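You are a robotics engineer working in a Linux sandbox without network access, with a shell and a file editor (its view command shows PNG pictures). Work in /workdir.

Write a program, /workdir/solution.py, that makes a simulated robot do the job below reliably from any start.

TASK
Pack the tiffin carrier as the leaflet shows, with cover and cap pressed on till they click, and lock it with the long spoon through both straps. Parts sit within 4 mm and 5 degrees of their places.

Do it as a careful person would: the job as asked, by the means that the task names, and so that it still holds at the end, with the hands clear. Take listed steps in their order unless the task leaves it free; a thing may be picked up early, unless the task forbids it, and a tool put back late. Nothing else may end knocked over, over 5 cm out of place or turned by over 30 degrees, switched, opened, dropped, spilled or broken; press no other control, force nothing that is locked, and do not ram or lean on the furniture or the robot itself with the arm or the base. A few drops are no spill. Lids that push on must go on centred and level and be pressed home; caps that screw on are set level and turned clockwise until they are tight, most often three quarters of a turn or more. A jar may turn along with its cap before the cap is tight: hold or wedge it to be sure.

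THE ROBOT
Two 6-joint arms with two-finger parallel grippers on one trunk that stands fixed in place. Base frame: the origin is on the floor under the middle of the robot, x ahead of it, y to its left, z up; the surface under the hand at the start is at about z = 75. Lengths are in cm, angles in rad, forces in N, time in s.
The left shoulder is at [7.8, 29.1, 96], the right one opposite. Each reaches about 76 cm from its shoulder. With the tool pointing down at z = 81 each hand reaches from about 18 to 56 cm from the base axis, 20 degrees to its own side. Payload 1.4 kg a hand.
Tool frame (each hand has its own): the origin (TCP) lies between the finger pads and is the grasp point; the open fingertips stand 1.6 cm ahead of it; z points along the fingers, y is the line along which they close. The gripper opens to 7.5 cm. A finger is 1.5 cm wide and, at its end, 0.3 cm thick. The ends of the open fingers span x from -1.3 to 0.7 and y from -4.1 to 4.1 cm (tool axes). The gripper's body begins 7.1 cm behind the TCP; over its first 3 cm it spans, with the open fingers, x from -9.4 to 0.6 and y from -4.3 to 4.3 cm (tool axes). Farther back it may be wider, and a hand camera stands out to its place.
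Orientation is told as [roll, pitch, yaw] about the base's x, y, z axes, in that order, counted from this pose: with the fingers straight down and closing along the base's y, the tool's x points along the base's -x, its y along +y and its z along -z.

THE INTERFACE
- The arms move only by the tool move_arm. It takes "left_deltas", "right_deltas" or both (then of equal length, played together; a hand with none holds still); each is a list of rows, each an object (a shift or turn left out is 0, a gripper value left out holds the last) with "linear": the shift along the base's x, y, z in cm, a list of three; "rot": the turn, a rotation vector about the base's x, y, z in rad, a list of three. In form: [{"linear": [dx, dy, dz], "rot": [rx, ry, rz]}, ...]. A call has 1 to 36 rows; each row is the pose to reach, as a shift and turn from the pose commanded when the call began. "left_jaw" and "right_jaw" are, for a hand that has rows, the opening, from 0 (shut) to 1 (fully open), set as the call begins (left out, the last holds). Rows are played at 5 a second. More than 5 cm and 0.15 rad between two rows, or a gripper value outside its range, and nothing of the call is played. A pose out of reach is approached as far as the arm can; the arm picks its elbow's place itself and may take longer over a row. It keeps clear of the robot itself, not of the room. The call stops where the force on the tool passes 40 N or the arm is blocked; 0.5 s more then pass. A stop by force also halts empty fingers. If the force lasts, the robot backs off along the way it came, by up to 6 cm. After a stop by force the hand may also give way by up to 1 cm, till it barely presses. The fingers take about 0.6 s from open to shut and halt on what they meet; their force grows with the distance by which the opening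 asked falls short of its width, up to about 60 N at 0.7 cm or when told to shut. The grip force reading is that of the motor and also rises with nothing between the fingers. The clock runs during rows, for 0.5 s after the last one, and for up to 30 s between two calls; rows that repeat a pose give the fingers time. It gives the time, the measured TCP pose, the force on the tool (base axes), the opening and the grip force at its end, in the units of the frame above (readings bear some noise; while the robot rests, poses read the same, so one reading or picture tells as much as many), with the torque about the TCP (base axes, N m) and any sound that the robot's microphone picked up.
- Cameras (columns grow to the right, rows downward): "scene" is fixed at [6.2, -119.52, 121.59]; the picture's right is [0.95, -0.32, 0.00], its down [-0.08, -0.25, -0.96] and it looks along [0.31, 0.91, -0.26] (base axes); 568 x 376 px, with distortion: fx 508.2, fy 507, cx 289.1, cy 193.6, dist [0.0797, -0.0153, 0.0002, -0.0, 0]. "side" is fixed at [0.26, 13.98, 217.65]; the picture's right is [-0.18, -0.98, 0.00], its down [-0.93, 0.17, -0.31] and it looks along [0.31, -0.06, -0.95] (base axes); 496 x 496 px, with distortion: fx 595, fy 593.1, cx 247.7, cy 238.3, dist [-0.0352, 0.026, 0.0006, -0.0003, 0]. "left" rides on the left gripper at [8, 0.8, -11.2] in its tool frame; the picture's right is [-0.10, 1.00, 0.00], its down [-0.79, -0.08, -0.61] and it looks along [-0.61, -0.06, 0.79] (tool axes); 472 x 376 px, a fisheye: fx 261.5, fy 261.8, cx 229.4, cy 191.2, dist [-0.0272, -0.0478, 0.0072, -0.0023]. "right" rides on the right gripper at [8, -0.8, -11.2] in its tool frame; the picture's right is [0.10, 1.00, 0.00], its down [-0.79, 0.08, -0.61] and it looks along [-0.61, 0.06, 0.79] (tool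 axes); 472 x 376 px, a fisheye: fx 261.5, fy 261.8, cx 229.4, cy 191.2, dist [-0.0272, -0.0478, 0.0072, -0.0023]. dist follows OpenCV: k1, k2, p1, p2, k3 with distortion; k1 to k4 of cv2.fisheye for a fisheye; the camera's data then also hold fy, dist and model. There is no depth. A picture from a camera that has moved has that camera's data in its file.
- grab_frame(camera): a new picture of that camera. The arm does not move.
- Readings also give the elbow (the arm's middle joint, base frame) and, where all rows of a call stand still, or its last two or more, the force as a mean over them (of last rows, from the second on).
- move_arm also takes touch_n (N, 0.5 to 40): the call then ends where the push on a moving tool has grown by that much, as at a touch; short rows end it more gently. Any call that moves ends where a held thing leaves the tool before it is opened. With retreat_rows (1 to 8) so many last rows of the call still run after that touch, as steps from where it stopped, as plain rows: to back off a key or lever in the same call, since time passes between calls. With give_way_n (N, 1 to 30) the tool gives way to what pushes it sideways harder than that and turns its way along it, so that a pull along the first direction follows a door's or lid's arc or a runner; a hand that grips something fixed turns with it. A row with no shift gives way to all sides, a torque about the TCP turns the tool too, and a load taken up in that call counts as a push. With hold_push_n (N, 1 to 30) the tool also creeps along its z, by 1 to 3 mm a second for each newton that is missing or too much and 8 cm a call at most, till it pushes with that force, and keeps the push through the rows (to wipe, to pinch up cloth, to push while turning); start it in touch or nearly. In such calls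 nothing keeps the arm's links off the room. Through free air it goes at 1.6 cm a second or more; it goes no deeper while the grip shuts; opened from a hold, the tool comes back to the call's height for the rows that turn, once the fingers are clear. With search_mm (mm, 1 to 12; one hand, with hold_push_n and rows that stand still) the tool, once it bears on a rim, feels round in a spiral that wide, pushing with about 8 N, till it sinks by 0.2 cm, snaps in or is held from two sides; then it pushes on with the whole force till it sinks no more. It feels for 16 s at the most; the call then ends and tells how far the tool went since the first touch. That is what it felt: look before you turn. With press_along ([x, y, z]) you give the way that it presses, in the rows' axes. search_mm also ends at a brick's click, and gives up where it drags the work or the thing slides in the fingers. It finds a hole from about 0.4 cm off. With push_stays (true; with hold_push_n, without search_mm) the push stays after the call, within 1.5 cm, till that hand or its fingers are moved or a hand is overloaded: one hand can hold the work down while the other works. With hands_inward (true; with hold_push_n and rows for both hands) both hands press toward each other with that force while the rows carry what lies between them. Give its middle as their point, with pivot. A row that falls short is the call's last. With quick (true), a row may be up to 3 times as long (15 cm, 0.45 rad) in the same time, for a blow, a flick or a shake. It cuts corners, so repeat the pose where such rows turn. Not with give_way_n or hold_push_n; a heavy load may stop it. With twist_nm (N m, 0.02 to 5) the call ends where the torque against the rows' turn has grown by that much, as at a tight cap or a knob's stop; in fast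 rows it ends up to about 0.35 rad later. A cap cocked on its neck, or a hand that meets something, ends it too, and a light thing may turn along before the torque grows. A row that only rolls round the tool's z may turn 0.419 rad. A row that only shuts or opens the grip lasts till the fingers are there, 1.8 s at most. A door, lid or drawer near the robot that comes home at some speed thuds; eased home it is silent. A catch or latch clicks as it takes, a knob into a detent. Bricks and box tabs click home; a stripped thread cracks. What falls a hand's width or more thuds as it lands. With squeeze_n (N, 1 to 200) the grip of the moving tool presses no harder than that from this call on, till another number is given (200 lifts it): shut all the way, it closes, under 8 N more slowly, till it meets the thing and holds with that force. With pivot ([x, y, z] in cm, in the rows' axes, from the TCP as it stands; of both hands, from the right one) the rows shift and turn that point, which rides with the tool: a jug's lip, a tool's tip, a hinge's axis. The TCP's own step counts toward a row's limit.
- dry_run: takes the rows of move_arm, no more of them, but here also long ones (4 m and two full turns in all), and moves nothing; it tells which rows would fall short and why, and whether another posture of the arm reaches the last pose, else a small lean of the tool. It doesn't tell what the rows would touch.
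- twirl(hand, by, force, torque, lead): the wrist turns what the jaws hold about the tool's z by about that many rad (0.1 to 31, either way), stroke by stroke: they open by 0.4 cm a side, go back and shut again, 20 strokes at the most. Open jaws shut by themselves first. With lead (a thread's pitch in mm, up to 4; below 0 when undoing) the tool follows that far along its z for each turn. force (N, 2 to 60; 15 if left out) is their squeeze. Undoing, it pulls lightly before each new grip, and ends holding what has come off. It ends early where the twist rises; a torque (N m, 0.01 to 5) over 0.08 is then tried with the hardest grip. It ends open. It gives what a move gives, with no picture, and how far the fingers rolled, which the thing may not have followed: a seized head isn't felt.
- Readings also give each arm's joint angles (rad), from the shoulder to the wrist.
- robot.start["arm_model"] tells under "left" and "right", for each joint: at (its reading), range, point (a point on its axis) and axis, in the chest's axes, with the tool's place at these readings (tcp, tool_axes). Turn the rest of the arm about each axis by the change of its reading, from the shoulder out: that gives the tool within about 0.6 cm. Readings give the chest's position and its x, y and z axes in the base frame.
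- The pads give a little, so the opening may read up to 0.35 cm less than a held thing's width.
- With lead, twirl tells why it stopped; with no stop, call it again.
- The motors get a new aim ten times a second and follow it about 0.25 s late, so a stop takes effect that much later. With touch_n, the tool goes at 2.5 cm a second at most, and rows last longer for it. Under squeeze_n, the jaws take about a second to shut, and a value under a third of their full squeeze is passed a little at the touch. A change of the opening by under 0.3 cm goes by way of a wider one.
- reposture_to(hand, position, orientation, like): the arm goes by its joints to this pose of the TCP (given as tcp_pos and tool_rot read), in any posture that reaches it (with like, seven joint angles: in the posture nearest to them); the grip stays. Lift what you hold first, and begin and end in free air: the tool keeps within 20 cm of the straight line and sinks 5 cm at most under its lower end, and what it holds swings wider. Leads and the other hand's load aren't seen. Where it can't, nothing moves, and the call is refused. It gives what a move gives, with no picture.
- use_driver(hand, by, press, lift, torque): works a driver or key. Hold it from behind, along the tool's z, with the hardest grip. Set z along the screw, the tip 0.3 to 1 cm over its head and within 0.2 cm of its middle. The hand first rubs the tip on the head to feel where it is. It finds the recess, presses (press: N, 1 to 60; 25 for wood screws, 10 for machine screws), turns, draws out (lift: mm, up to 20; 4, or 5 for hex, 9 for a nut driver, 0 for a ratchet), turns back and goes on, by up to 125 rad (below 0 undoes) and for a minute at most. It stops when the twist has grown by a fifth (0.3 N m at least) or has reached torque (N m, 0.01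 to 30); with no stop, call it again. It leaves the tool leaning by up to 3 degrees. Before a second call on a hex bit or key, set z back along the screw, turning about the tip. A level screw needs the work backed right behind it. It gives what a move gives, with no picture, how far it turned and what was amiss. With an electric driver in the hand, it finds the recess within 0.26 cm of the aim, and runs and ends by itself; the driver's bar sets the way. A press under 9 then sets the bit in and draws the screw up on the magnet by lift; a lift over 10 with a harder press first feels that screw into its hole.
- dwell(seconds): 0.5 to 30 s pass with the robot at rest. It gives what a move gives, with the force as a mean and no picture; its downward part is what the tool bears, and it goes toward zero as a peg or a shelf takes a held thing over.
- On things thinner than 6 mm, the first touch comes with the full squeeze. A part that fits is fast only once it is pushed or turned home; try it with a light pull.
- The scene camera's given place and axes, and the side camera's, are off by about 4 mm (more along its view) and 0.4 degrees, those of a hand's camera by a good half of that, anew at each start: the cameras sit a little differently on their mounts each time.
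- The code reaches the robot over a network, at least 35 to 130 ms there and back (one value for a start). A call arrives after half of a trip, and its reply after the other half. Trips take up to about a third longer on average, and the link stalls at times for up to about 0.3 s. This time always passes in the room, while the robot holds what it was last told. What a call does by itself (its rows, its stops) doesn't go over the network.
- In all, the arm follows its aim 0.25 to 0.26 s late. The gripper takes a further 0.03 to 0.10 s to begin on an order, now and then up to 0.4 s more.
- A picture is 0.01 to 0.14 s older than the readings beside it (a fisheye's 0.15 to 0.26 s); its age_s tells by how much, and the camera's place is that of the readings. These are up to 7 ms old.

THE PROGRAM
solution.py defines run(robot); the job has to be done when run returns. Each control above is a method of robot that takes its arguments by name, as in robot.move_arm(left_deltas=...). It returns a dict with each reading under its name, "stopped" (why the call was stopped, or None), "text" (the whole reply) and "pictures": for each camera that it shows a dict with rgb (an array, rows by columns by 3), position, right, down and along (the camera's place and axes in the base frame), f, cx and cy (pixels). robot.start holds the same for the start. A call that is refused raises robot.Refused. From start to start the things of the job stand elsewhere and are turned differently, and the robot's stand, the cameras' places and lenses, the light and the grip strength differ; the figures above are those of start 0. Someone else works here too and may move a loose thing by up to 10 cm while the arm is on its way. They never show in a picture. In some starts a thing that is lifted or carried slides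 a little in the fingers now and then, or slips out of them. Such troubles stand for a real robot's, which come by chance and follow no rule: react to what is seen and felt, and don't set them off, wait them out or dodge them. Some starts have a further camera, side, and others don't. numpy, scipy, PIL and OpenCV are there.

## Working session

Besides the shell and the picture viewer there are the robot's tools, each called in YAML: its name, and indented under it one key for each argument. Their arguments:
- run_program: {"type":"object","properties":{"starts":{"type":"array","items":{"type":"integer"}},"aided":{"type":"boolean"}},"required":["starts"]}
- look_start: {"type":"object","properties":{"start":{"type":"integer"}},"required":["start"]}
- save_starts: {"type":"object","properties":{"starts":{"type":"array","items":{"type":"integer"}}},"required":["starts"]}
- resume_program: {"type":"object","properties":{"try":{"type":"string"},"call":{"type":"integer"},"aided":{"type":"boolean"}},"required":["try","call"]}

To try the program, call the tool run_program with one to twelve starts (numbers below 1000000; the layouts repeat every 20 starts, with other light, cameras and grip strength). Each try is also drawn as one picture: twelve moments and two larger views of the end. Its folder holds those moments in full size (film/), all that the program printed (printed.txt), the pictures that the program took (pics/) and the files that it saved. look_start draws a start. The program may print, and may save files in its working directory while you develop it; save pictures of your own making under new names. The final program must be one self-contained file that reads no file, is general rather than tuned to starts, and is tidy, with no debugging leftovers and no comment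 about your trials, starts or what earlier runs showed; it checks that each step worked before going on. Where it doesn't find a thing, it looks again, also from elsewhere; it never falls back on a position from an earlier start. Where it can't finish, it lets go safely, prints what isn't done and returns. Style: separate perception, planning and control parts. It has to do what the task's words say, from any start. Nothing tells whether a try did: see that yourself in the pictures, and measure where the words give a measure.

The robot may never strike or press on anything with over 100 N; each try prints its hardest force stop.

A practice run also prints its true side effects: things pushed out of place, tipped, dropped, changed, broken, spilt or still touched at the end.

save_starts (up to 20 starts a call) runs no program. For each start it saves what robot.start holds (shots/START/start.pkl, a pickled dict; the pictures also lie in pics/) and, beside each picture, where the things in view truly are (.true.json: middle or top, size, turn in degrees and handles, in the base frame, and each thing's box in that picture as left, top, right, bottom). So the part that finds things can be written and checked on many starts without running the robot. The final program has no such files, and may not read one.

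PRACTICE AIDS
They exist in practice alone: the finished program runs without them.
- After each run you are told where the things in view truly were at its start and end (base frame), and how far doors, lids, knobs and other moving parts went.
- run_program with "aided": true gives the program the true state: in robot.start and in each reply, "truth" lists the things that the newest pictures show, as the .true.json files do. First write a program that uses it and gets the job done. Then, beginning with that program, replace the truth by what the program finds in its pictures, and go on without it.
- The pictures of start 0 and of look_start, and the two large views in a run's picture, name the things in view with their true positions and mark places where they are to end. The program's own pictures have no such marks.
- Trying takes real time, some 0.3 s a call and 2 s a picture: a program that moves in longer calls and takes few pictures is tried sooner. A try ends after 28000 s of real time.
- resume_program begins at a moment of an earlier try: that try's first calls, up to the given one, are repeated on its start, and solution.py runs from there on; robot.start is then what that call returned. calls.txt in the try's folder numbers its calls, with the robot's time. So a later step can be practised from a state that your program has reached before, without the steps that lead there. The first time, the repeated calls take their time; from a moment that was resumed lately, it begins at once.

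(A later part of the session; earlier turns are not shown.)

```bash
cd /workdir; cat src/i_plan.py
```

```text
# ======================================================================================
# Planning 2: choosing hands, grips, free spots and routes.
# ======================================================================================

def gaps(solids, places, points, reach=4.0):
    """For each place of a set of convex solids, about how far the nearest of some points is, up to a reach."""
    corner = np.vstack([solid.points for solid in solids])
    middle, half = (corner.max(0) + corner.min(0)) / 2, np.ptp(corner, axis=0) / 2 + reach
    least = np.full(len(places), reach)
    for first in range(0, len(places), 200):
        some = places[first:first + 200]
        centres = some[:, :3, :3] @ middle + some[:, :3, 3]
        near = points[(np.abs(points - centres.mean(0)) < np.abs(centres - centres.mean(0)).max(0) + np.linalg.norm(half)).all(1)]
        local = (some[:, :3, :3].transpose(0, 2, 1) @ (near.T - centres[:, :, None])).astype(np.float32)
        place, point = np.nonzero((np.abs(local) < half[:, None]).all(1))
        within = (local[place, :, point] + middle).T
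        for solid in solids:
            np.minimum.at(least, first + place, (solid.planes[:, :3] @ within + solid.planes[:, 3:]).max(0))
    return least


def vertices(solids, places):
    points = np.vstack([solid.points[solid.hull.vertices] for solid in solids])
    return points @ places[:, :3, :3].transpose(0, 2, 1) + places[:, None, :3, 3]


def tightness(gap, least, comfortable):
    """No cost where there is comfortable room, 3 at the least room, endless below that."""
    return np.where(gap > least, 3 * np.square(np.clip((comfortable - gap) / (comfortable - least), 0, 1)), np.inf)


def spines(name, poses):
    return spine_of(name) @ poses[:, :3, :3].transpose(0, 2, 1) + poses[:, None, :3, 3]


def free_room(name, poses, points):
    """How far the nearest of some points would be from a thing in each pose."""
    return KDTree(points[:, :2]).query(spines(name, poses)[..., :2])[0].min(1) - RADII[name]


class Lattice:
    """The ways between two tool poses. A node gives the share of the swing round the arm's foot, the distance from it, and the height."""
    MOVES = [move for move in itertools.product((0, 1), (-1, 0, 1), (-1, 0, 1)) if any(move)]

    def __init__(self, start, target, foot):
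        self.foot = foot
        (self.bearing, r0, z0, self.yaw, self.tilt), (bearing, r1, z1, yaw, tilt) = self._polar(start), self._polar(target)
        self.swing, self.spin, self.retilt = bearing - self.bearing, yaw - self.yaw, turn_of(self.tilt.T @ tilt)
        self.scales = np.array([np.linalg.norm([45 * self.swing, 14 * self.spin, *(20 * self.retilt), 0.1]), 1, 1])
        axes = np.linspace(0, 1, int(self.scales[0] / 3) + 2), self._levels(r0, r1, np.arange(18, 63, 3.0)), self._levels(z0, z1, np.arange(78, 104, 2.0))
        self.nodes = np.stack(np.meshgrid(*axes, indexing='ij'), -1).reshape(-1, 3)
        self.first, self.last = self.nearest(np.arange(len(self.nodes)), np.array([(0, r0, z0), (1, r1, z1)]))
        index = np.pad(np.arange(len(self.nodes)).reshape([len(axis) for axis in axes]), 1, constant_values=-1)
        links = np.hstack([(index.ravel(), np.roll(index, np.negative(move), (0, 1, 2)).ravel()) for move in self.MOVES])
        self.links = links[:, (links >= 0).all(0)]

    def _polar(self, tool):
        """Bearing, distance and height from the foot, the heading beyond that bearing, and the tilt that is left."""
        x, y = tool[:2, 3] - self.foot[:2]
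        bearing, heading = np.arctan2(y, x), np.arctan2(-tool[0, 1], tool[1, 1])
        return bearing, np.hypot(x, y), tool[2, 3], wrap(heading - bearing), turn(-Z * heading) @ tool[:3, :3]

    @staticmethod
    def _levels(a, b, regular):
        return np.unique(np.append(regular[np.minimum(np.abs(regular - a), np.abs(regular - b)) > 0.8], (a, b)))

    def tools(self, nodes):
        share, distance, height = nodes.T
        bearing = self.bearing + share * self.swing
        places = np.stack([self.foot[0] + distance * np.cos(bearing), self.foot[1] + distance * np.sin(bearing), height], -1)
        tilts = self.tilt @ Rotation.from_rotvec(share[:, None] * self.retilt).as_matrix()
        return poses_of(places, about(2, bearing + self.yaw + share * self.spin) @ tilts)

    def nearest(self, among, points):
        return np.array(among)[np.linalg.norm((self.nodes[among] - points[:, None]) * self.scales, axis=-1).argmin(1)]

    def cheapest(self, tolls):
        """The numbers of the nodes on the cheapest way, or None."""
        a, b = self.links[:, np.isfinite(tolls[self.links]).all(0)]
        places = np.column_stack([self.tools(self.nodes)[:, :3, 3], 0.5 * self.scales[0] * self.nodes[:, 0]])
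        costs = (np.linalg.norm(places[a] - places[b], axis=1) + 1e-6) * (tolls[a] + tolls[b])
        before = dijkstra(csr_matrix((costs, (a, b)), (len(tolls),) * 2), indices=self.first, return_predecessors=True)[1]
        path = [self.last]
        while before[path[0]] >= 0:
            path.insert(0, before[path[0]])
        return path if path[0] == self.first else None

    def rounded(self, path, passes):
        """Steps of about a centimetre along a way, with its corners rounded."""
        keys = self.nodes[path]
        lengths = np.append(0, np.cumsum(np.linalg.norm(np.diff(keys, axis=0) * self.scales, axis=1) + 1e-6))
        steps = np.stack([np.interp(np.linspace(0, lengths[-1], int(lengths[-1]) + 3), lengths, column) for column in keys.T], -1)
        for _ in range(passes):
            steps[1:-1] = (steps[:-2] + steps[1:-1] + steps[2:]) / 3
        return steps


class Transfer:
    """A thing, the hand and grip to take it with, and the pose to bring it to, if that is known yet; final if that is its seat."""

    def __init__(self, name, hand, grip, goal, cost, final=False, spare=GRIP_SPARE):
        self.name, self.hand, self.grip, self.goal, self.cost, self.final, self.spare = name, hand, grip, goal, cost, final, spare


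class Planner:
    HOVER, BERTH = 6.0, 3.0
    WRIST = Block(corners((-8.8, 2.9), (-3.7, 3.7), (-10, 2.6)))

    def __init__(self, world):
        self.world = world
        self.rests, self.returns, self.barred, self.failed = None, 0, [], []

    def distrust(self, name, grips):
        """A cost, by hand and grip, for being like a grip that has failed."""
        costs = np.zeros((len(HANDS), len(grips)))
        for transfer in self.failed:
            alike = np.linalg.norm((grips - transfer.grip)[:, :3, :3], axis=(1, 2)) < 0.4
            costs[HANDS.index(transfer.hand)] += 0.6 * alike * (transfer.name == name)
        return costs

    def held_amiss(self, name):
        """Whether a thing is in a grip that has failed more than once, or with which the fingers would meet the carrier."""
        holder, grip = self.world.parent[name], self.grips(name)[0]
        if holder not in HANDS:
            return False
        low = name == 'pot' and vertices(hand_solids(WIDTHS[name])[:4], grip)[..., 2].min() < gates_of(name)[0][0] + 0.05
        by_stem = width_of(name, grip[0]) == STEM_WIDTH
        return low or by_stem or self.distrust(name, grip)[HANDS.index(holder), 0] > 1

    def joints(self, hand, tools):
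        """The true joint angles for tool poses in the room."""
        return self.world.kinematics[hand].solve(inverse(self.world.stand(hand)) @ tools)

    def room(self, hand, tools):
        """How much spare the arm has, in rad at its joints; its own body and the poses that it could not pass count alike."""
        arm = self.world.kinematics[hand]
        room = np.minimum(arm.room(self.joints(hand, tools) - self.world.joint_error(hand)), 0.07 * arm.body_gap(tools))
        for barred in (tool for holder, tool in self.barred if holder == hand):
            room = np.minimum(room, 0.07 * (np.linalg.norm((tools - barred) * (6, 6, 6, 1), axis=(-2, -1)) - 1.5))
        return room

    def strain(self, hand, tools):
        return tightness(self.room(hand, tools), 0.06, 0.35)

    def obstacles(self, but=()):
        world = self.world
        clouds = [apply(world.pose(name), cloud_of(name)) for name in world.local
                  if name not in BOARDS and name not in but and world.parent[name] not in HANDS]
        rests = np.zeros((0, 3)) if self.rests is None or 'rests' in but else apply(self.rests, SPOON_RESTS)
        return np.vstack(clouds + [rests])

    def floor_gap(self, points):
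        return (points[..., 2] - TABLE - BOARD * (self.world.over_boards(points) > -0.25)).min(-1)

    def footroom(self, hand, tool):
        """How far a hand could sink from a pose till it, or what it holds, meets the table or a board."""
        world = self.world
        points = [vertices([bulk_of(name)], (tool @ world.local[name])[None]) for name in world.children(hand)]
        return float(self.floor_gap(np.hstack(points + [vertices(hand_solids(world.postures[hand].opening), tool[None])]))[0])

    def trespass(self, points):
        """Beyond the boards stand other things, which are not mapped."""
        beyond = self.world.beyond_boards(points) - 1 - 0.4 * np.maximum(points[..., 2] - TABLE - 10, 0)
        return 0.15 * np.square(np.maximum(beyond, 0)).max(-1)

    def overhang(self, points, care=0.1):
        """A cost for holding a thing where it would fall off the table, and with some care for where it might bounce off."""
        short = self.world.before_boards(points)
        return np.clip(short, 0, 6) + care * np.clip(short + 0.7 * (points[..., 2] - TABLE - 2), 0, 10)

    def crowding(self, tools, opening, points):
        """A cost, by pose, for the gripper being close to some points or to the table."""
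        solids = hand_solids(opening)
        body = vertices(solids[4:], tools)
        return (tightness(gaps(solids, tools, points), 0.2, 1.8) + tightness(self.floor_gap(body), 0.8, 3) + self.trespass(body)
                + tightness(self.floor_gap(vertices(solids[:4], tools)), 0.08, 0.15))

    def brushing(self, tools, points):
        """The same, by hand and pose, for the wrist."""
        return np.array([tightness(self.wrist_gap(hand, tools, points), 1.0, 3.5) for hand in HANDS])

    def blindness(self, name, tools, points):
        """A cost, by pose, for some points being in the way of the camera as it comes down on a cap or pot."""
        if name not in ROLLING:
            return 0.0
        place, eyes = self.world.pose(name)[:3, 3], (tools @ self.world.mounts[HANDS[0]])[:, :3, 3] + Z * 4
        return 5 * np.clip(1.9 - KDTree(points).query(np.linspace(place, eyes, 16)[3:])[0].min(0), 0, 1)

    def grips(self, name):
        """The grips to choose from, with their costs by hand; a held thing has only the one."""
        holder = self.world.parent[name]
        if holder in HANDS:
            return inverse(self.world.local[name])[None], np.array([[0 if hand == holder else np.inf] for hand in HANDS])
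        grips, costs = grips_of(name)
        if name == 'spoon':
            grips = pose(Z * self.bowl_rise()) @ grips
        return grips, costs + self.distrust(name, grips)

    def bowl_rise(self):
        """How much higher than thought the spoon's bowl must be to lie on the ground under it, as when the spoon is on its back."""
        bowl = apply(self.world.pose('spoon'), BOWL)
        return max(0.0, TABLE + BOARD * (self.world.over_boards(bowl) > -0.5) + BOWL_RADII[2] - bowl[2])

    def lift(self, name):
        """How far straight up the fingers have to go from a thing to be clear."""
        return self.HOVER if self.world.parent[name] is None or name == 'spoon' else max(self.HOVER, run_up(name)[2])

    def headroom(self, hand):
        """How far an empty hand should rise to be above the things around it."""
        tool, points = self.world.pose(hand), self.obstacles()
        near = points[np.linalg.norm(points[:, :2] - tool[:2, 3], axis=1) < 7]
        rises = np.arange(0, near[:, 2].max(initial=TABLE + 3) + 3.5 - tool[2, 3], 0.5)
        return max((rise for rise in rises if self.room(hand, shifted(tool, Z * rise)) > 0.02), default=0.0)

    def stands_level(self, name):
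        return self.world.parent[name] is None and tilt_of(self.world.pose(name)) < 0.03

    def effort(self, name, places, way, spare, points=None):
        """The cost, by hand, place and grip, of holding a thing anywhere on a straight way from these places."""
        tools = places[:, None] @ self.grips(name)[0]
        ways = np.reshape(way, (-1, 1, 3)) + 0 * tools[..., :3, 3]
        _, first, back = np.unique(np.round(tools.reshape(-1, 16), 2) + 0.0, axis=0, return_index=True, return_inverse=True)
        shape, tools, ways = tools.shape[:2], tools.reshape(-1, 4, 4)[first], ways.reshape(-1, 3)[first]

        def at(share, chosen=slice(None)):
            moved = tools[chosen].copy()
            moved[:, :3, 3] += share * ways[chosen]
            return moved
        costs = np.array([np.maximum(self.strain(hand, at(0)), self.strain(hand, at(1))) for hand in HANDS])
        useful = np.isfinite(costs).any(0)
        if points is not None and useful.any():
            shares = np.linspace(0, 1, int(np.linalg.norm(ways[0]) / 2.5) + 2)
            costs[:, useful] += np.max([self.crowding(at(share, useful), WIDTHS[name] + spare, points) for share in shares], 0)
            costs[:, useful] += self.brushing(at(0, useful), points)
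        return costs[:, back.ravel()].reshape((2,) + shape)

    def picking(self, name, points):
        """The cost, by hand and grip, of taking a thing up from where it is."""
        (grips, costs), place = self.grips(name), self.world.pose(name)
        if self.world.parent[name] in HANDS:
            return costs
        return costs + self.blindness(name, place @ grips, points) + self.effort(name, place[None], Z * self.lift(name), GRIP_SPARE, points)[:, 0]

    def seating(self, name, points):
        seats = self.world.pose(SEATS[name][0]) @ seat_poses(name)
        costs = self.effort(name, seats, seats[:, :3, :3] @ run_up(name), RELEASE_SPARE, points)
        return seats, costs + (self.overhang((seats @ pose(run_up(name)))[:, :3, 3]) + awkwardness(name, seats))[..., None]

    def _best(self, name, costs, goals, final=False):
        hand, goal, grip = np.unravel_index(np.argmin(costs), costs.shape)
        cost = float(costs[hand, goal, grip])
        return Transfer(name, HANDS[hand], self.grips(name)[0][grip], goals[goal], cost, final) if np.isfinite(cost) else None

    def to_seat(self, name):
        """The best way to take a part straight to its seat, or None."""
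        points = self.obstacles(but=[name])
        seats, costs = self.seating(name, points)
        return self._best(name, costs + self.picking(name, points)[:, None], seats, final=True)

    def to_any(self, name, goals, extra):
        """The best way to put a thing down at one of some goals, each with a cost of its own, or None."""
        if not len(goals):
            return None
        points = self.obstacles(but=[name])
< truncated lines 267-302 >
...    costs += [np.maximum(self.strain(hand, tools), self.strain(hand, pose(Z * self.lift(name)) @ tools)) for hand in HANDS]
        for width, spare in itertools.product(set(widths), (GRIP_SPARE, 1.4, 0.9)):
            chosen = np.flatnonzero((widths == width) & np.isfinite(costs).any(0))
            for opening in (width, width + spare / 2):
                chosen = chosen[gaps(hand_solids(opening), tools[chosen], points) > 0.05] if len(chosen) else chosen
            if len(chosen):
                around = np.vstack([points, apply(place, cloud_of(name))])
                total = costs[:, chosen] + np.max([self.crowding(pose(Z * rise) @ tools[chosen], width + spare, around) for rise in (0, 0.7, 2, 4)], 0)
                total += self.brushing(tools[chosen], points) + self.blindness(name, tools[chosen], self.obstacles(but=[name]))
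                hand, best = np.unravel_index(np.argmin(total), total.shape)
                options.append(Transfer(name, HANDS[hand], grips[chosen[best]], None, float(total[hand, best]) - spare / 2, spare=spare))
        return min((option for option in options if np.isfinite(option.cost)), key=lambda option: option.cost, default=None)

    def to_topple(self, name):
        """The best way to put a held cap or pot down aslant, so that it falls upright or else at least onto its side; or None."""
        local, others = self.world.local[name], self.obstacles(but=[name])
        slants = np.array([pose(0 * Z, tool_axes(0, lean, roll) @ local[:3, :3])
                           for lean in np.arange(-0.9, 1.0, 0.1) for roll in np.arange(-0.9, 1.0, 0.15)])
        slants[:, :2, 3], slants[:, 2, 3] = -slants[:, :2, 2] * HEIGHTS[name] / 2, -(slants[:, 2, :3] @ cloud_of(name).T).min(1)
        spots = self.spots(name, 4.0, np.arange(12) * np.pi / 6)
        crowded = tightness(free_room(name, spots, others), 2.5, 7.0)
        costs = unsteadiness(name, np.arccos(np.clip(slants[:, 2, 2], -1, 1)))
        costs += self.crowding(pose(Z * TABLE) @ slants @ inverse(local), WIDTHS[name] + RELEASE_SPARE, others[:0])
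        best = np.argsort(costs)[:8]
        way = np.linalg.norm(spots[:, :3, 3] - self.world.pose(name)[:3, 3], axis=1)
        again = np.min([self.strain(hand, np.array([grip_at(place, 0, 0.2, TABLE) for place in spots[:, :3, 3]])) for hand in HANDS], 0)
        goals, costs = (spots[:, None] @ slants[best]).reshape(-1, 4, 4), ((crowded + again + 0.02 * way)[:, None] + costs[best]).ravel()
        dragged = poses_of(goals[:, :3, 3] + 1.6 * drag_of(name, goals), goals[:, :3, :3])
        leaving = self.effort(name, dragged, Z * self.HOVER, RELEASE_SPARE, others)[HANDS.index(self.world.parent[name]), :, 0]
        return self.to_any(name, goals, costs + np.minimum(leaving, 12))

    def toward_rests(self):
        """The bowl of a spoon that lies flat is hard to grip: the next transfer that takes it back to its rests by the stem, or None."""
        if self.held_amiss('spoon'):
            grip = self.grips('spoon')[0]
            room = gaps(hand_solids(width_of('spoon', grip[0])), grip, SPOON_RESTS)
            return self.to_any('spoon', self.rests[None], tightness(room, 0.3, 1.0))
        if self.world.parent['spoon'] is None and self.world.pose('spoon')[2, 3] < self.rests[2, 3] - 0.6 and self.returns < 4:
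            self.returns += 1
            return self.to_hand('spoon')
        return None

    def toward_seat(self, name):
        """The next transfer for a part: to its seat, or else to a spot from which that is easier."""
        for other in set(self.world.held()) - {name}:
            return self.to_spot(other)
        if self.lies_oddly(name):
            return self.to_hand(name)
        if name == 'spoon' and (back := self.toward_rests()):
            return back
        direct = None if self.held_amiss(name) else self.to_seat(name)
        if direct and (self.world.parent[name] is not None or direct.cost < (12 if name == 'spoon' else 4)):
            return direct
        if name in self.world.held():
            return self.to_spot(name) or (self.to_topple(name) if name in ROLLING else None)
        relay = self.to_spot(name, self.seating(name, self.obstacles(but=[name]))[1].min(1))
        if relay and (direct is None or relay.cost + 2 < direct.cost):
            return relay
        return direct or (self.to_hand(name) if name == 'spoon' else None) or self.clear_around(name)

    def clear_around(self, name):
        """Takes the nearest loose part away from a thing that can't be gripped."""
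        place = self.world.pose(name)[:3, 3]
        near = sorted((np.linalg.norm(self.world.pose(other)[:3, 3] - place), other) for other in self.loose() if other not in (name, 'spoon'))
        return next(filter(None, (self.to_spot(other, shunned=place) for distance, other in near if distance < 16)), None)

    def loose(self):
        return [name for name in ORDER if self.world.parent[name] is None]

    def spots(self, name, step, yaws):
        """Poses in which a thing would stand level, on the table or on a board; the spoon's are a little above that."""
        world, radius = self.world, RADII[name] + 0.8
        boards = np.vstack(world.board_corners())
        low, high = boards.min(0) + (2.5, 4, 0), boards.max(0) - (0, 4, 0)
        poses = np.array([upright(place, yaw) for place in corners(*map(np.arange, low[:2], high[:2], (step, step)), (TABLE,)) for yaw in yaws])
        points = spines(name, poses)
        inside = world.over_boards(points)
        level = (inside > radius).all(1) | (inside < -radius).all(1)
        within = (points[..., :2] >= low[:2] - 0.01).all(-1) & (points[..., 1] < high[1]) & (world.beyond_boards(points) < -radius - 1)
        poses[:, 2, 3] += BOARD * (inside[:, 0] > 0) + 2.0 * (name == 'spoon')
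        return poses[level & within.all(1)]

    def station_costs(self, stations):
        """For poses of the frame: how hard it is to bring every part there."""
        total, middle = np.zeros(len(stations)), upright((36, 0, TABLE), np.pi / 2)
        for name in self.loose():
            grips, grip_costs = grips_of(name)
            seats = pose(Z * (seat_height(name) - SEATS[name][1][2])) @ seat_poses(name)[::3 if name in ROUND else 1]
            tools = (middle @ seats)[:, None] @ grips
            fitting = self.crowding(tools.reshape(-1, 4, 4), WIDTHS[name] + RELEASE_SPARE, apply(middle, cloud_of('frame'))).reshape(tools.shape[:2])
            picking = np.minimum(self.picking(name, self.obstacles(but=[name, 'frame'])), grip_costs + (25 if name == 'spoon' else 5))
            easiest = np.full(len(stations), 40.0)
            for hand, costs, awkward in zip(HANDS, picking[:, None] + fitting, awkwardness(name, stations[:, None] @ seats)):
                best = np.argsort(costs.ravel())[:150]
                seat, grip = np.unravel_index(best, costs.shape)
                ends = [stations[:, None] @ (seats[seat] @ pose(share * run_up(name)) @ grips[grip]) for share in (0, 1)]
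                starts = (stations[:, None] @ seats[seat] @ pose(run_up(name)))[..., :3, 3]
                strains = np.maximum(*(self.strain(hand, end) for end in ends))
                easiest = np.minimum(easiest, (costs.ravel()[best] + strains + awkward[:, seat] + self.overhang(starts)).min(1))
            total += easiest
        return total

    def toward_station(self):
        """The next transfer that gets the frame to a good place to work at; None once it stands at one."""
        for other in set(self.world.held()) - {'frame'}:
            return self.to_spot(other)
        world, stations = self.world, self.spots('frame', 2.0, np.arange(8) * np.pi / 8)
        rooms = {name: free_room('frame', stations, apply(world.pose(name), cloud_of(name))) for name in self.loose()}
        crowded = sum(np.minimum(tightness(room, 2.0, 4.5), np.inf if name == 'spoon' else 3.0) for name, room in rooms.items())
        stations, crowded = stations[crowded < 7], crowded[crowded < 7]
        *costs, staying = self.station_costs(np.concatenate([stations, world.pose('frame')[None]]))
        way = np.linalg.norm(stations[:, :3, 3] - world.pose('frame')[:3, 3], axis=1)
        costs = costs + crowded + 1.5 * (stations[:, 2, 3] > TABLE) + 0.05 * way
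        move = self.to_any('frame', np.concatenate([stations, stations @ upright((0, 0, 0), np.pi)]), np.tile(costs, 2))
        if self.stands_level('frame') and (move is None or staying < move.cost + 2):
            return None
        for name in self.loose():
            if move and world.parent['frame'] is None and free_room('frame', move.goal[None], apply(world.pose(name), cloud_of(name)))[0] < 2.0:
                return self.to_spot(name, shunned=move.goal[:3, 3])
        return move

    def arm_points(self, hand):
        """Points on a hand, on what it holds and on its forearm."""
        world = self.world
        tool, joints, _ = world.kinematics[hand].chain(world.true_joints(hand))
        links = [spaced(a, b, 3) + side for a, b in zip(joints[2:4], joints[3:5]) for side in 4 * np.vstack([np.eye(3), -np.eye(3)])]
        held = [apply(world.pose(name), cloud_of(name)) for name in world.children(hand)]
        own = np.vstack([spaced(a, b, 4, 0) for solid in hand_solids(world.postures[hand].opening) for a, b, _, _ in solid.edges()])
        return np.vstack([apply(world.pose(hand), own), *links, *held])

    def wrist_gap(self, hand, tools, points, reach=4.0):
        return gaps([self.WRIST], self.world.kinematics[hand].wrist(tools), points, reach)

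    def hand_gap(self, hand, tools, opening, points, reach):
        """How near some points are to a hand and its wrist, at each pose."""
        return np.minimum(gaps(hand_solids(opening), tools, points, reach), self.wrist_gap(hand, tools, points, reach))

    def clearance(self, hand, tools, opening, points, other_arm):
        """The least room, at each pose, around a hand and what it holds; the other arm needs a wider berth than the things."""
        room = [self.hand_gap(hand, tools, opening, points, 4.0), self.hand_gap(hand, tools, opening, other_arm, 4.0 + self.BERTH) - self.BERTH,
                self.floor_gap(vertices(hand_solids(opening), tools))]
        for name in self.world.children(hand):
            places = tools @ self.world.local[name]
            room += [gaps([bulk_of(name)], places, points), self.floor_gap(vertices([bulk_of(name)], places))]
        return np.min(room, 0)

    def hazard(self, hand, tools, opening):
        """A cost for passing low near things that may have been moved, and for carrying where a fall would do harm."""
        world = self.world
        body = vertices(hand_solids(opening), tools)
        lowest, cost = body[..., 2].min(1), 0.5 * self.trespass(body)
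        for name in world.children(hand):
            load = vertices([bulk_of(name)], tools @ world.local[name])
            lowest = np.minimum(lowest, load[..., 2].min(1))
            cost += np.clip(0.4 * (self.floor_gap(load) - 3), 0, 2) + self.overhang(load.mean(1), 0.6)
        near = [np.clip(apply(world.pose(name), cloud_of(name))[:, 2].max() + 2 - lowest, 0, 1)
                * (np.linalg.norm(tools[:, :2, 3] - world.pose(name)[:2, 3], axis=1) < 17) for name in self.loose()]
        return cost + 2.5 * np.max(near, 0, initial=0)

    def route(self, hand, target, opening):
        """Tool poses from here to a target, round the arm's foot, by the way of least toll; or None."""
        lattice = Lattice(self.world.pose(hand), target, self.world.kinematics[hand].base)
        around, ends = (self.obstacles(), self.arm_points(other_hand(hand))), np.array([self.world.pose(hand), target])
        end_gaps, least_room = self.clearance(hand, ends, opening, *around), min(0.03, self.room(hand, ends).min() - 0.01)

        def tolls(tools, slack):
            """The cost of each centimetre at some poses. Right above its ends a way may be as narrow as it is there."""
            room, toll = self.room(hand, tools), np.full(len(tools), np.inf)
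            tools, reached = tools[room > least_room], room > least_room
            gap = self.clearance(hand, tools, opening, *around)
            aside = np.linalg.norm(tools[:, None, :2, 3] - ends[:, :2, 3], axis=-1) + 0.3 * np.abs(tools[:, None, 2, 3] - ends[:, 2, 3])
            narrow = np.where(gap > np.minimum((end_gaps + 0.4 * aside).min(1), 1.0) - slack, 3 * np.square(np.maximum(3 - gap, 0)), np.inf)
            toll[reached] = 1 + narrow + 20 * np.maximum(0.2 - room[reached], 0) + self.hazard(hand, tools, opening)
            return toll
        toll = tolls(lattice.tools(lattice.nodes), 0.1)
        for _ in range(8):
            path = lattice.cheapest(toll)
            if path is None:
                break
            for rounding in (8, 2):
                steps = lattice.rounded(path, rounding)
                blocked = np.isinf(tolls(lattice.tools(steps), 0.55))
                if not blocked.any():
                    return lattice.tools(steps)
            toll[lattice.nearest(path[1:-1] or path, steps[blocked])] = np.inf
        return None

    def viewpoints(self, hand, point, distance, count, taken=(), across=0 * X, shunned=None):
        """Tool poses from which the camera sees a point clear of the fingers: from different sides, apart from where some views
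        were taken, if possible across a direction, and well away from some points."""
        world, foot = self.world, self.world.kinematics[hand].base
        outward = np.arctan2(*(point - foot)[1::-1])
        tools, costs = [], []
        for yaw, lean, farther in itertools.product(np.linspace(-1.5, 1.5, 11), (0.1, 0.3, 0.5, 0.7), (0, 5, 10, 16)):
            R = tool_axes(outward + yaw, lean)
            tools.append(pose(point - R @ (world.mounts[hand][:3, 3] + (distance + farther) * unit(np.array([-0.27, 0, 1]))), R))
            level = np.linalg.norm(across) * 3 * (0.7 - lean)
            costs.append(0.2 * abs(yaw) + 0.2 * farther + lean + level + 4 * (turn(Z * (outward + yaw))[:, 0] @ across) ** 2)
        tools, chosen, opening = np.array(tools), [], world.postures[hand].opening
        room = self.clearance(hand, tools, opening, self.obstacles(), self.arm_points(other_hand(hand)))
        costs = costs + self.strain(hand, tools) + tightness(room, 1.5, 4)
        if shunned is not None:
            costs += tightness(self.hand_gap(hand, tools, opening, shunned, 10.0), 4.5, 10)
        costs += 0.2 * np.maximum(24 - np.linalg.norm(tools[:, :2, 3] - foot[:2], axis=1), 0)
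        for view in taken:
            costs += 0.3 * np.maximum(12 - np.linalg.norm((tools @ world.mounts[hand] - view.picture.given)[:, :3, 3], axis=1), 0)
        while len(chosen) < count and np.isfinite(costs.min()):
            chosen.append(tools[np.argmin(costs)])
            costs[np.abs(tools[:, :3, 1] @ chosen[-1][:3, 1]) > 0.8] = np.inf
        return chosen


def other_hand(hand):
    return HANDS[hand == HANDS[0]]
```

```bash
cd /workdir; sed -n 262,305p src/i_plan.py; cat src/p_job.py
```

```text
    def to_any(self, name, goals, extra):
        """The best way to put a thing down at one of some goals, each with a cost of its own, or None."""
        if not len(goals):
            return None
        points = self.obstacles(but=[name])
        costs = self.picking(name, points)[:, None] + extra[:, None]
        rough = (costs + self.effort(name, goals, Z * self.HOVER, RELEASE_SPARE)).min((0, 2))
        for chosen in np.split(np.argsort(rough), (16, 48, 112))[:3]:
            if np.isfinite(rough[chosen]).any():
                best = self._best(name, costs[:, chosen] + self.effort(name, goals[chosen], Z * self.HOVER, RELEASE_SPARE, points), goals[chosen])
                if best:
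                    return best
        return None

    def to_spot(self, name, onward=None, shunned=None):
        """The best way to put a thing down on a free spot from which it is easy to go on; onward is that cost by hand and grip."""
        goals = self.spots(name, 3.0, np.arange(0, 2 * np.pi, np.pi / 2 if name in ROUND else np.pi / 6))
        others = self.obstacles(but=[name])
        if shunned is not None:
            others = np.vstack([others, ring(PLATE_RADIUS + 2, 0, 16) + shunned, shunned])
        crowded = tightness(free_room(name, goals, others), 1.5, 5.0)
        goals, crowded = goals[np.isfinite(crowded)], crowded[np.isfinite(crowded)]
        tools = goals[:, None] @ grips_of(name)[0]
        again = np.array([self.strain(hand, tools) for hand in HANDS]) + grips_of(name)[1] + (0 if onward is None else onward[:, None])
        way = np.linalg.norm(goals[:, :3, 3] - self.world.pose(name)[:3, 3], axis=1)
        return self.to_any(name, goals, again.min((0, 2)) + crowded + 0.02 * way)

    def lies_oddly(self, name):
        """Whether a cap or pot has tumbled, or lies in the carrier beside its seat."""
        world, parent = self.world, self.world.parent[name]
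        return name in ROLLING and parent not in HANDS and (tilt_of(world.pose(name)) > 0.2 or (parent and seat_error(name, world.local[name])[0] > 0.8))

    def to_hand(self, name):
        """The best way to take up a part that lies oddly, with a grip that lets it be put down better; or None."""
        place, points, options = self.world.pose(name), self.obstacles(but=[name]), []
        if name in ROLLING and self.world.parent[name] is not None:
            points = np.vstack([points, apply(self.world.pose('bread'), TIN_MOUTH)])
        grips, costs = stem_grips(place) if name == 'spoon' else odd_grips(name, place)
        tools, widths = place @ grips, np.array([width_of(name, grip) for grip in grips])
        costs = costs + self.distrust(name, grips)
        costs += [np.maximum(self.strain(hand, tools), self.strain(hand, pose(Z * self.lift(name)) @ tools)) for hand in HANDS]
        for width, spare in itertools.product(set(widths), (GRIP_SPARE, 1.4, 0.9)):
            chosen = np.flatnonzero((widths == width) & np.isfinite(costs).any(0))
            for opening in (width, width + spare / 2):


# ======================================================================================
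# The job.
# ======================================================================================

class Job:
    MOST_TROUBLES, MOST_ROUNDS = 12, 36

    def __init__(self, robot):
        self.rig = Rig(robot)
        self.world, self.planner, self.watch = self.rig.world, self.rig.planner, Watch(self.rig)
        self.hands = Handling(self.watch)
        self.todo, self.transfer = list(ORDER), None

    def run(self):
        try:
            self.watch.discover()
            self.persist(self.place_frame)
            while self.todo:
                self.persist(self.pack, self.todo[0])
                del self.todo[0]
            self.persist(self.inspect)
        except Exception as trouble:
            print('Stopped:', trouble)
            self.let_go()
        print('Not done: ' + ', '.join(self.todo) if self.todo else 'The carrier is packed and locked.')

    def persist(self, step, *arguments):
        """Repeats a step till it reports that its aim is met, clearing up after each trouble."""
        troubled, troubles, self.planner.barred = False, 0, []
        for _ in range(self.MOST_ROUNDS):
            try:
                if troubled:
                    self.hands.recover()
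                    troubled = False
                self.watch.catch_up()
                if step(*arguments):
                    return
            except Trouble as trouble:
                troubled, troubles = True, troubles + 1
                if troubles > self.MOST_TROUBLES:
                    raise
                print('Taking it up again:', trouble)
                if self.transfer:
                    self.planner.failed.append(self.transfer)
                    self.transfer = None
        raise Trouble('too many attempts')

    def carry_out(self, transfer):
        self.transfer = transfer
        if transfer is None:
            raise Trouble('no way to go on was found')
        if self.world.parent[transfer.name] not in HANDS:
            self.hands.pick(transfer)
            if transfer.final or transfer.goal is None:
                return
        if transfer.final:
            self.hands.seat(transfer)
        else:
            self.hands.set_down(transfer)
        self.transfer = None

    def place_frame(self):
        """Gets the frame to a place where all parts can be brought to it."""
        if self.transfer is None and 'frame' in self.hands.put_down and self.planner.stands_level('frame'):
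            return True
        transfer = self.planner.toward_station()
        if transfer is None and self.world.parent['frame'] is None:
            return True
        self.carry_out(transfer)
        return False

    def pack(self, name):
        if self.hands.is_home(name):
            return True
        transfer = self.planner.toward_seat(name)
        if transfer is None:
            self.planner.barred = []
            self.watch.lost.update({name} - set(self.world.held()))
        self.carry_out(transfer)
        return False

    def inspect(self):
        """A last look at the finished carrier, with the hands clear of it."""
        if not self.pack('spoon'):
            return False
        for view in self.watch.views_of(self.world.pose('lid')[:3, 3], 24, 1):
            self.watch.observe(view, ['frame', 'lid', 'spoon'])
        for hand in HANDS:
            self.watch.park(hand)
        self.todo = [name for name in ORDER if not self.hands.is_home(name)]
        return 'spoon' not in self.todo

    def let_go(self):
        """Puts down whatever is held and takes both hands away."""
        for attempt in range(5):
            try:
                self.hands.recover()
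                for name in self.world.held():
                    transfer = self.planner.to_spot(name) if attempt < 3 else None
                    if transfer is None:
                        self.hands.leave_here(name)
                        self.hands.recover()
                    else:
                        self.carry_out(transfer)
                for hand in HANDS:
                    self.watch.park(hand)
                return
            except Trouble as trouble:
                print('While letting go:', trouble)


def run(robot):
    Job(robot).run()
```

```bash
cd /workdir; cat src/n_fitting.py src/o_handling.py
```

```text
# ======================================================================================
# Control 4: bringing a held part to its seat, by sight.
# ======================================================================================

class Fitting:
    STRIDE, SHORT, DEEP, TRIES = 3.5, 0.5, 0.9, 6
    FORCES = (7, 13, 20, 27)

    def __init__(self, watch, transfer):
        self.watch, self.rig, self.world = watch, watch.rig, watch.world
        self.name, self.hand, self.base = transfer.name, transfer.hand, SEATS[transfer.name][0]
        self.seat = inverse(self.world.pose(self.base)) @ transfer.goal
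        self.way, self.length = unit(run_up(self.name)), float(np.linalg.norm(run_up(self.name)))
        self.eyes, self.allowance = [self.hand], np.zeros(3)

    def aim(self, distance):
        """The tool's pose that has the part this far before its seat."""
        return self.world.pose(self.base) @ self.seat @ pose(self.way * distance + self.allowance) @ inverse(self.world.local[self.name])

    def stroke(self, start, end):
        return np.array([self.aim(distance) for distance in np.linspace(start, end, 18)])

    def misses(self, points):
        """How far some points of the part are from their places."""
        return apply(inverse(self.world.pose(self.base) @ self.seat) @ self.world.pose(self.name), points) - points

    def ahead(self, points=np.zeros((1, 3))):
        return float((self.misses(points) @ self.way).max())

    def on_the_way(self):
        miss = self.misses(np.zeros(3))
        return np.linalg.norm(miss - self.ahead() * self.way) < 1.5 and -1 < self.ahead() < self.length

    def look(self):
        seen = self.watch.glance(self.eyes, *dict.fromkeys((self.name, 'frame', self.base)))
        if HIDDEN < seen[self.name] <= GOOD:
            raise Trouble('the %s is not seen in the hand' % self.name)
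        return max(seen['frame'], seen[self.base]) > GOOD

    def move(self, distance, speed=0.6):
        touching = distance < gates_of(self.name)[0][0]
        stopped = self.rig.line(self.hand, self.aim(distance), speed, free=not touching)
        if stopped:
            raise Trouble(stopped)
        if touching:
            self.world.shake('frame', 0.04)
            self.world.shake(self.name, 0.04)
        self.look()

    def advance(self, distance):
        for step in np.linspace(self.ahead(), distance, int(abs(self.ahead() - distance) / self.STRIDE) + 2)[1:]:
            self.move(step)
            if self.ahead() > step + 1.0:
                raise Trouble('the %s is held up' % self.name)

    def pass_gate(self, gate, points):
        """Lines up before a narrow place and goes in; backs off and lines up again if the part is held up."""
        if self.ahead(points) < gate - 0.35:
            return
        if self.name == 'spoon':
            tolerances = (0.3, 0.1, 0.05, 0.06, 0.02, 0.02)
        else:
            tolerances = (0.06, 0.06, 0.3, 0.025, 0.025, 0.5) if self.name in ROUND else (0.05, 0.15, 0.3, 0.03, 0.02, 0.03)
        for _ in range(self.TRIES):
            self.advance(gate + self.SHORT)
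            for _ in range(3):
                focus = self.world.local[self.name] @ pose(points.mean(0))
                onward = -(self.world.pose(self.name)[:3, :3] @ self.way)
                if not self.rig.trim(self.hand, self.aim(gate + self.SHORT), focus, tolerances, onward):
                    break
                self.look()
            self.move(max(gate - self.DEEP, -0.3), 0.35)
            if self.ahead(points) < gate - 0.35:
                self.allowance = np.zeros(3)
                return
            miss = self.misses(points).mean(0)
            self.allowance = np.clip(self.allowance - (0.7 * miss + 0.04 * np.sign(miss)) * (1 - np.abs(self.way)), -0.2, 0.2)
        raise Trouble('the %s does not go in' % self.name)

    def press(self):
        """Presses ever harder till the part clicks, then eases off."""
        arm, centre = self.rig.arms[self.hand], self.world.local[self.name][:3, 3]
        for force in self.FORCES:
            if arm.clicked or self.rig.press(self.hand, force, centre):
                break
        if not arm.astray:
            self.rig.press(self.hand, 1.0, centre)
        if not arm.clicked:
            raise Trouble('the %s did not click' % self.name)

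    def bring_in(self):
        rig, arm = self.rig, self.rig.arms[self.hand]
        if not self.on_the_way():
            self.watch.park(other_hand(self.hand))
            rig.travel(self.hand, self.aim(self.length), None, (self.hand, self.stroke(self.length, 0)))
            self.world.shake(self.name, 0.08)
            self.world.shake('frame', 0.04)
        if self.name == 'spoon':
            self.post_lookout()
        if not self.look():
            self.watch.lost.add('frame')
            raise Trouble('the carrier is not where it was')
        arm.clicked = False
        for gate, points in gates_of(self.name):
            self.pass_gate(gate, points)
        if self.ahead() > 1.0:
            self.advance(0.6)
        if self.name == 'spoon':
            for _ in range(self.TRIES):
                if not -0.14 < self.ahead() < 0.07:
                    self.move(-0.04, 0.35)
            return
        arm.bear(0.0)
        self.move(-0.3, 0.35)
        if self.ahead() > 0.35:
            raise Trouble('the %s does not go home' % self.name)
        if self.name in PRESSED:
            self.press()

    def withdraw(self):
        if self.on_the_way():
            self.rig.go(self.hand, self.world.pose(self.hand) @ self.world.local[self.name] @ pose(self.way * (self.length - self.ahead()))
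                        @ inverse(self.world.local[self.name]), 0.6, free=False)

    def post_lookout(self):
        """Has the other hand's camera watch the slots from the side."""
        world, planner, other = self.world, self.rig.planner, other_hand(self.hand)
        seat = world.pose(self.base) @ self.seat
        swept = np.vstack([planner.arm_points(self.hand) - seat[:3, 0] * gone for gone in np.linspace(0, self.ahead(), 4)])
        for _ in range(3):
            for tool in planner.viewpoints(other, seat[:3, 3], 21, 2, (), seat[:3, 0], swept):
                swerved = pose(2.0 * unit((tool - self.aim(0))[:3, 3])) @ self.stroke(self.ahead(), -1.5)
                route = self.rig.plan(other, tool, 0.0, (self.hand, swerved))
                if route is not None:
                    self.rig.drive(other, route)
                    self.eyes = [other, self.hand]
                    return


# ======================================================================================
# Control 5: taking things up and putting them down.
# ======================================================================================

class Handling:
    def __init__(self, watch):
        self.watch, self.rig, self.world, self.planner = watch, watch.rig, watch.world, watch.planner
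        self.fitting, self.clicked, self.put_down = None, set(), set()

    def confirm(self, hand, name):
        self.world.shake(name, 0.08)
        view = self.rig.look(hand)
        if self.watch.observe(view, [name])[0] <= GOOD:
            self.watch.lost.add(name)
            raise Trouble('the %s is not where it was' % name)
        if name == 'cap' and right_way_round(self.world, [view]) < -1:
            self.world.revise(name, overturn(name))
            raise Trouble('the cap lies the other way up')
        if self.world.parent[name] is None:
            self.world.settle(name)

    def holds(self, hand, name):
        width = width_of(name, inverse(self.world.pose(name)) @ self.world.pose(hand))
        return max(0.4 * width, width - 1.0) < self.rig.arms[hand].opening < width + 0.6

    def is_home(self, name):
        """Whether a part was last seen at its seat, and clicked if it has to."""
        if self.world.parent[name] != SEATS[name][0] or name in self.watch.lost or (name in PRESSED and name not in self.clicked):
            return False
        shift, turned = seat_error(name, self.world.local[name])
        return name in PRESSED or (shift < 0.36 and turned < 0.075)

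    def sink(self, hand, tool, beyond, free):
        """Lowers the open fingers to a pose, aiming some way beyond it, and further if they stay short of it."""
        for further in (0, 0.2, 0.4):
            self.rig.go(hand, shifted(tool, -Z * (beyond + further)), 0.5, free=free and not further)
            short = (self.world.pose(hand) - tool)[2, 3]
            if short < 0.12:
                break
        if short > 0.5:
            raise Trouble('the fingers are held up')

    def pick(self, transfer):
        rig, world, name, hand, grip = self.rig, self.world, transfer.name, transfer.hand, transfer.grip

        def above(height):
            return shifted(world.pose(name) @ grip, Z * height)
        self.watch.park(other_hand(hand))
        clear = apply(world.pose(name), cloud_of(name))[:, 2].max() - apply(above(0), (0.7, 0, 1.6))[2] + 0.8
        top, odd = max(self.planner.lift(name), clear + 1), transfer.goal is None
        rig.travel(hand, above(top), width_of(name, grip) + transfer.spare, (hand, np.array([above(top), above(top / 2), above(0)])))
        self.confirm(hand, name)
        for height in np.linspace(top, clear, int((top - clear) / 5.5) + 2)[1:]:
            rig.go(hand, above(height))
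            self.confirm(hand, name)
        rig.trim(hand, above(clear), np.eye(4), (0.15, 0.1, 0.3, 0.03, 0.03, 0.02), -Z)
        rig.go(hand, above(0.9), 0.8, free=not odd)
        feeling = name == 'spoon' or (odd and width_of(name, grip) > CAP_HEIGHT)
        self.sink(hand, above(0), 0.4 if feeling else 0.1 * (name == 'cap'), free=not feeling)
        rig.grip(hand, 0)
        if not self.holds(hand, name):
            self.watch.lost.add(name)
            raise Trouble('the fingers missed the %s' % name)
        rise = (1.2 if name == 'frame' else 2.5) if world.parent[name] is None else odd * top
        world.attach(name, hand)
        world.shake(name, 0.5 if odd else 0.15)
        rig.arms[hand].bear(MASSES[name], apply(world.local[name], Z))
        if rise:
            rig.go(hand, shifted(world.pose(hand), Z * rise), 0.8, free=not odd)
        if self.watch.glance([hand], name)[name] <= GOOD:
            raise Trouble('the %s is not seen in the hand' % name)

    def release(self, hand, name, parent):
        rig, world = self.rig, self.world
        world.attach(name, parent)
        rig.arms[hand].bear(0.0)
        rig.grip(hand, max(rig.arms[hand].opening, WIDTHS[name] - 0.3) + RELEASE_SPARE, squeeze_n=Arm.FULL_SQUEEZE)
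        world.shake(name, 0.1)

    def set_down(self, transfer):
        rig, world, name, hand = self.rig, self.world, transfer.name, transfer.hand

        def above(height):
            return shifted(transfer.goal, Z * height) @ inverse(world.local[name])
        self.watch.park(other_hand(hand))
        rig.travel(hand, above(1.5))
        self.watch.glance([hand], name)
        if free_room(name, transfer.goal[None], self.planner.obstacles(but=['rests']))[0] < 0.5:
            raise Trouble('the spot for the %s is no longer free' % name)
        flat = name == 'spoon' and not np.allclose(transfer.goal, self.planner.rests)
        ground = -self.planner.footroom(hand, above(0)) if flat else 0.0
        rig.go(hand, above(ground + 0.3), 0.5)
        rig.arms[hand].bear(0.0)
        rig.go(hand, above(ground - 0.3), 0.4, free=False)
        if name in ROLLING and drag_of(name, transfer.goal).any():
            rig.line(hand, shifted(world.pose(hand), drag_of(name, transfer.goal) - 1.3 * Z), 0.25, free=False, squeeze_n=4)
        if self.planner.held_amiss(name):
            self.watch.lost.add(name)
        self.release(hand, name, None)
        self.put_down.add(name)
        aslant = tilt_of(transfer.goal) > 0.01
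        if aslant or flat:
            world.lower(name, 0.3)
        if aslant:
            self.watch.lost.add(name)
            rig.go(hand, world.pose(hand) @ pose(-2.5 * Z), 0.6)
        rig.go(hand, shifted(world.pose(hand), Z * Planner.HOVER))
        if not aslant:
            self.confirm(hand, name)

    def leave_here(self, name):
        """Brings a held thing over the table, lowers it till it touches something, and lets go of it."""
        rig, world, hand = self.rig, self.world, self.world.parent[name]
        short = world.before_boards(spines(name, world.pose(name)[None])).max()
        if short > 0:
            rig.go(hand, shifted(world.pose(hand), X * short), 0.5, touch_n=10)
        rig.line(hand, shifted(world.pose(hand), -Z * self.planner.footroom(hand, world.pose(hand))), 0.5, free=False, touch_n=5)
        self.release(hand, name, None)

    def seat(self, transfer):
        self.fitting = Fitting(self.watch, transfer)
        self.fitting.bring_in()
        self.leave_seated()

    def leave_seated(self):
        """Lets go of a part at its seat, draws the hand away and looks how the part sits."""
        fitting, self.fitting = self.fitting, None
        name, hand = fitting.name, fitting.hand
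        if self.rig.arms[hand].clicked:
            self.clicked.add(name)
        self.release(hand, name, fitting.base)
        if name == 'spoon':
            self.world.sink_spoon()
        seen = self.watch.glance(fitting.eyes, name, 'frame')[name]
        self.rig.go(hand, shifted(self.world.pose(hand), Z * self.planner.lift(name)), 1.0)
        if max(seen, self.watch.glance(fitting.eyes, name, 'frame')[name]) <= GOOD:
            self.watch.lost.add(name)

    def recover(self):
        """After a trouble: finds out what the hands still hold, and gets them up into free air."""
        rig, world = self.rig, self.world
        for hand in HANDS:
            rig.steady(hand)
            for name in world.children(hand):
                rig.grip(hand, 0)
                if not self.holds(hand, name):
                    rig.arms[hand].bear(0.0)
                    world.lower(name, 3.0)
                    self.watch.lost.add(name)
        fitting = self.fitting
        if fitting and world.parent[fitting.name] == fitting.hand:
            if fitting.name in PRESSED and rig.arms[fitting.hand].clicked:
                self.leave_seated()
            else:
                fitting.withdraw()
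        self.fitting = None
        for hand in HANDS:
            if not world.children(hand):
                rig.grip(hand, max(rig.arms[hand].opening, 1.5))
                rise = self.planner.headroom(hand)
                if rise > 0:
                    rig.go(hand, shifted(world.pose(hand), Z * rise), 1.0)
```

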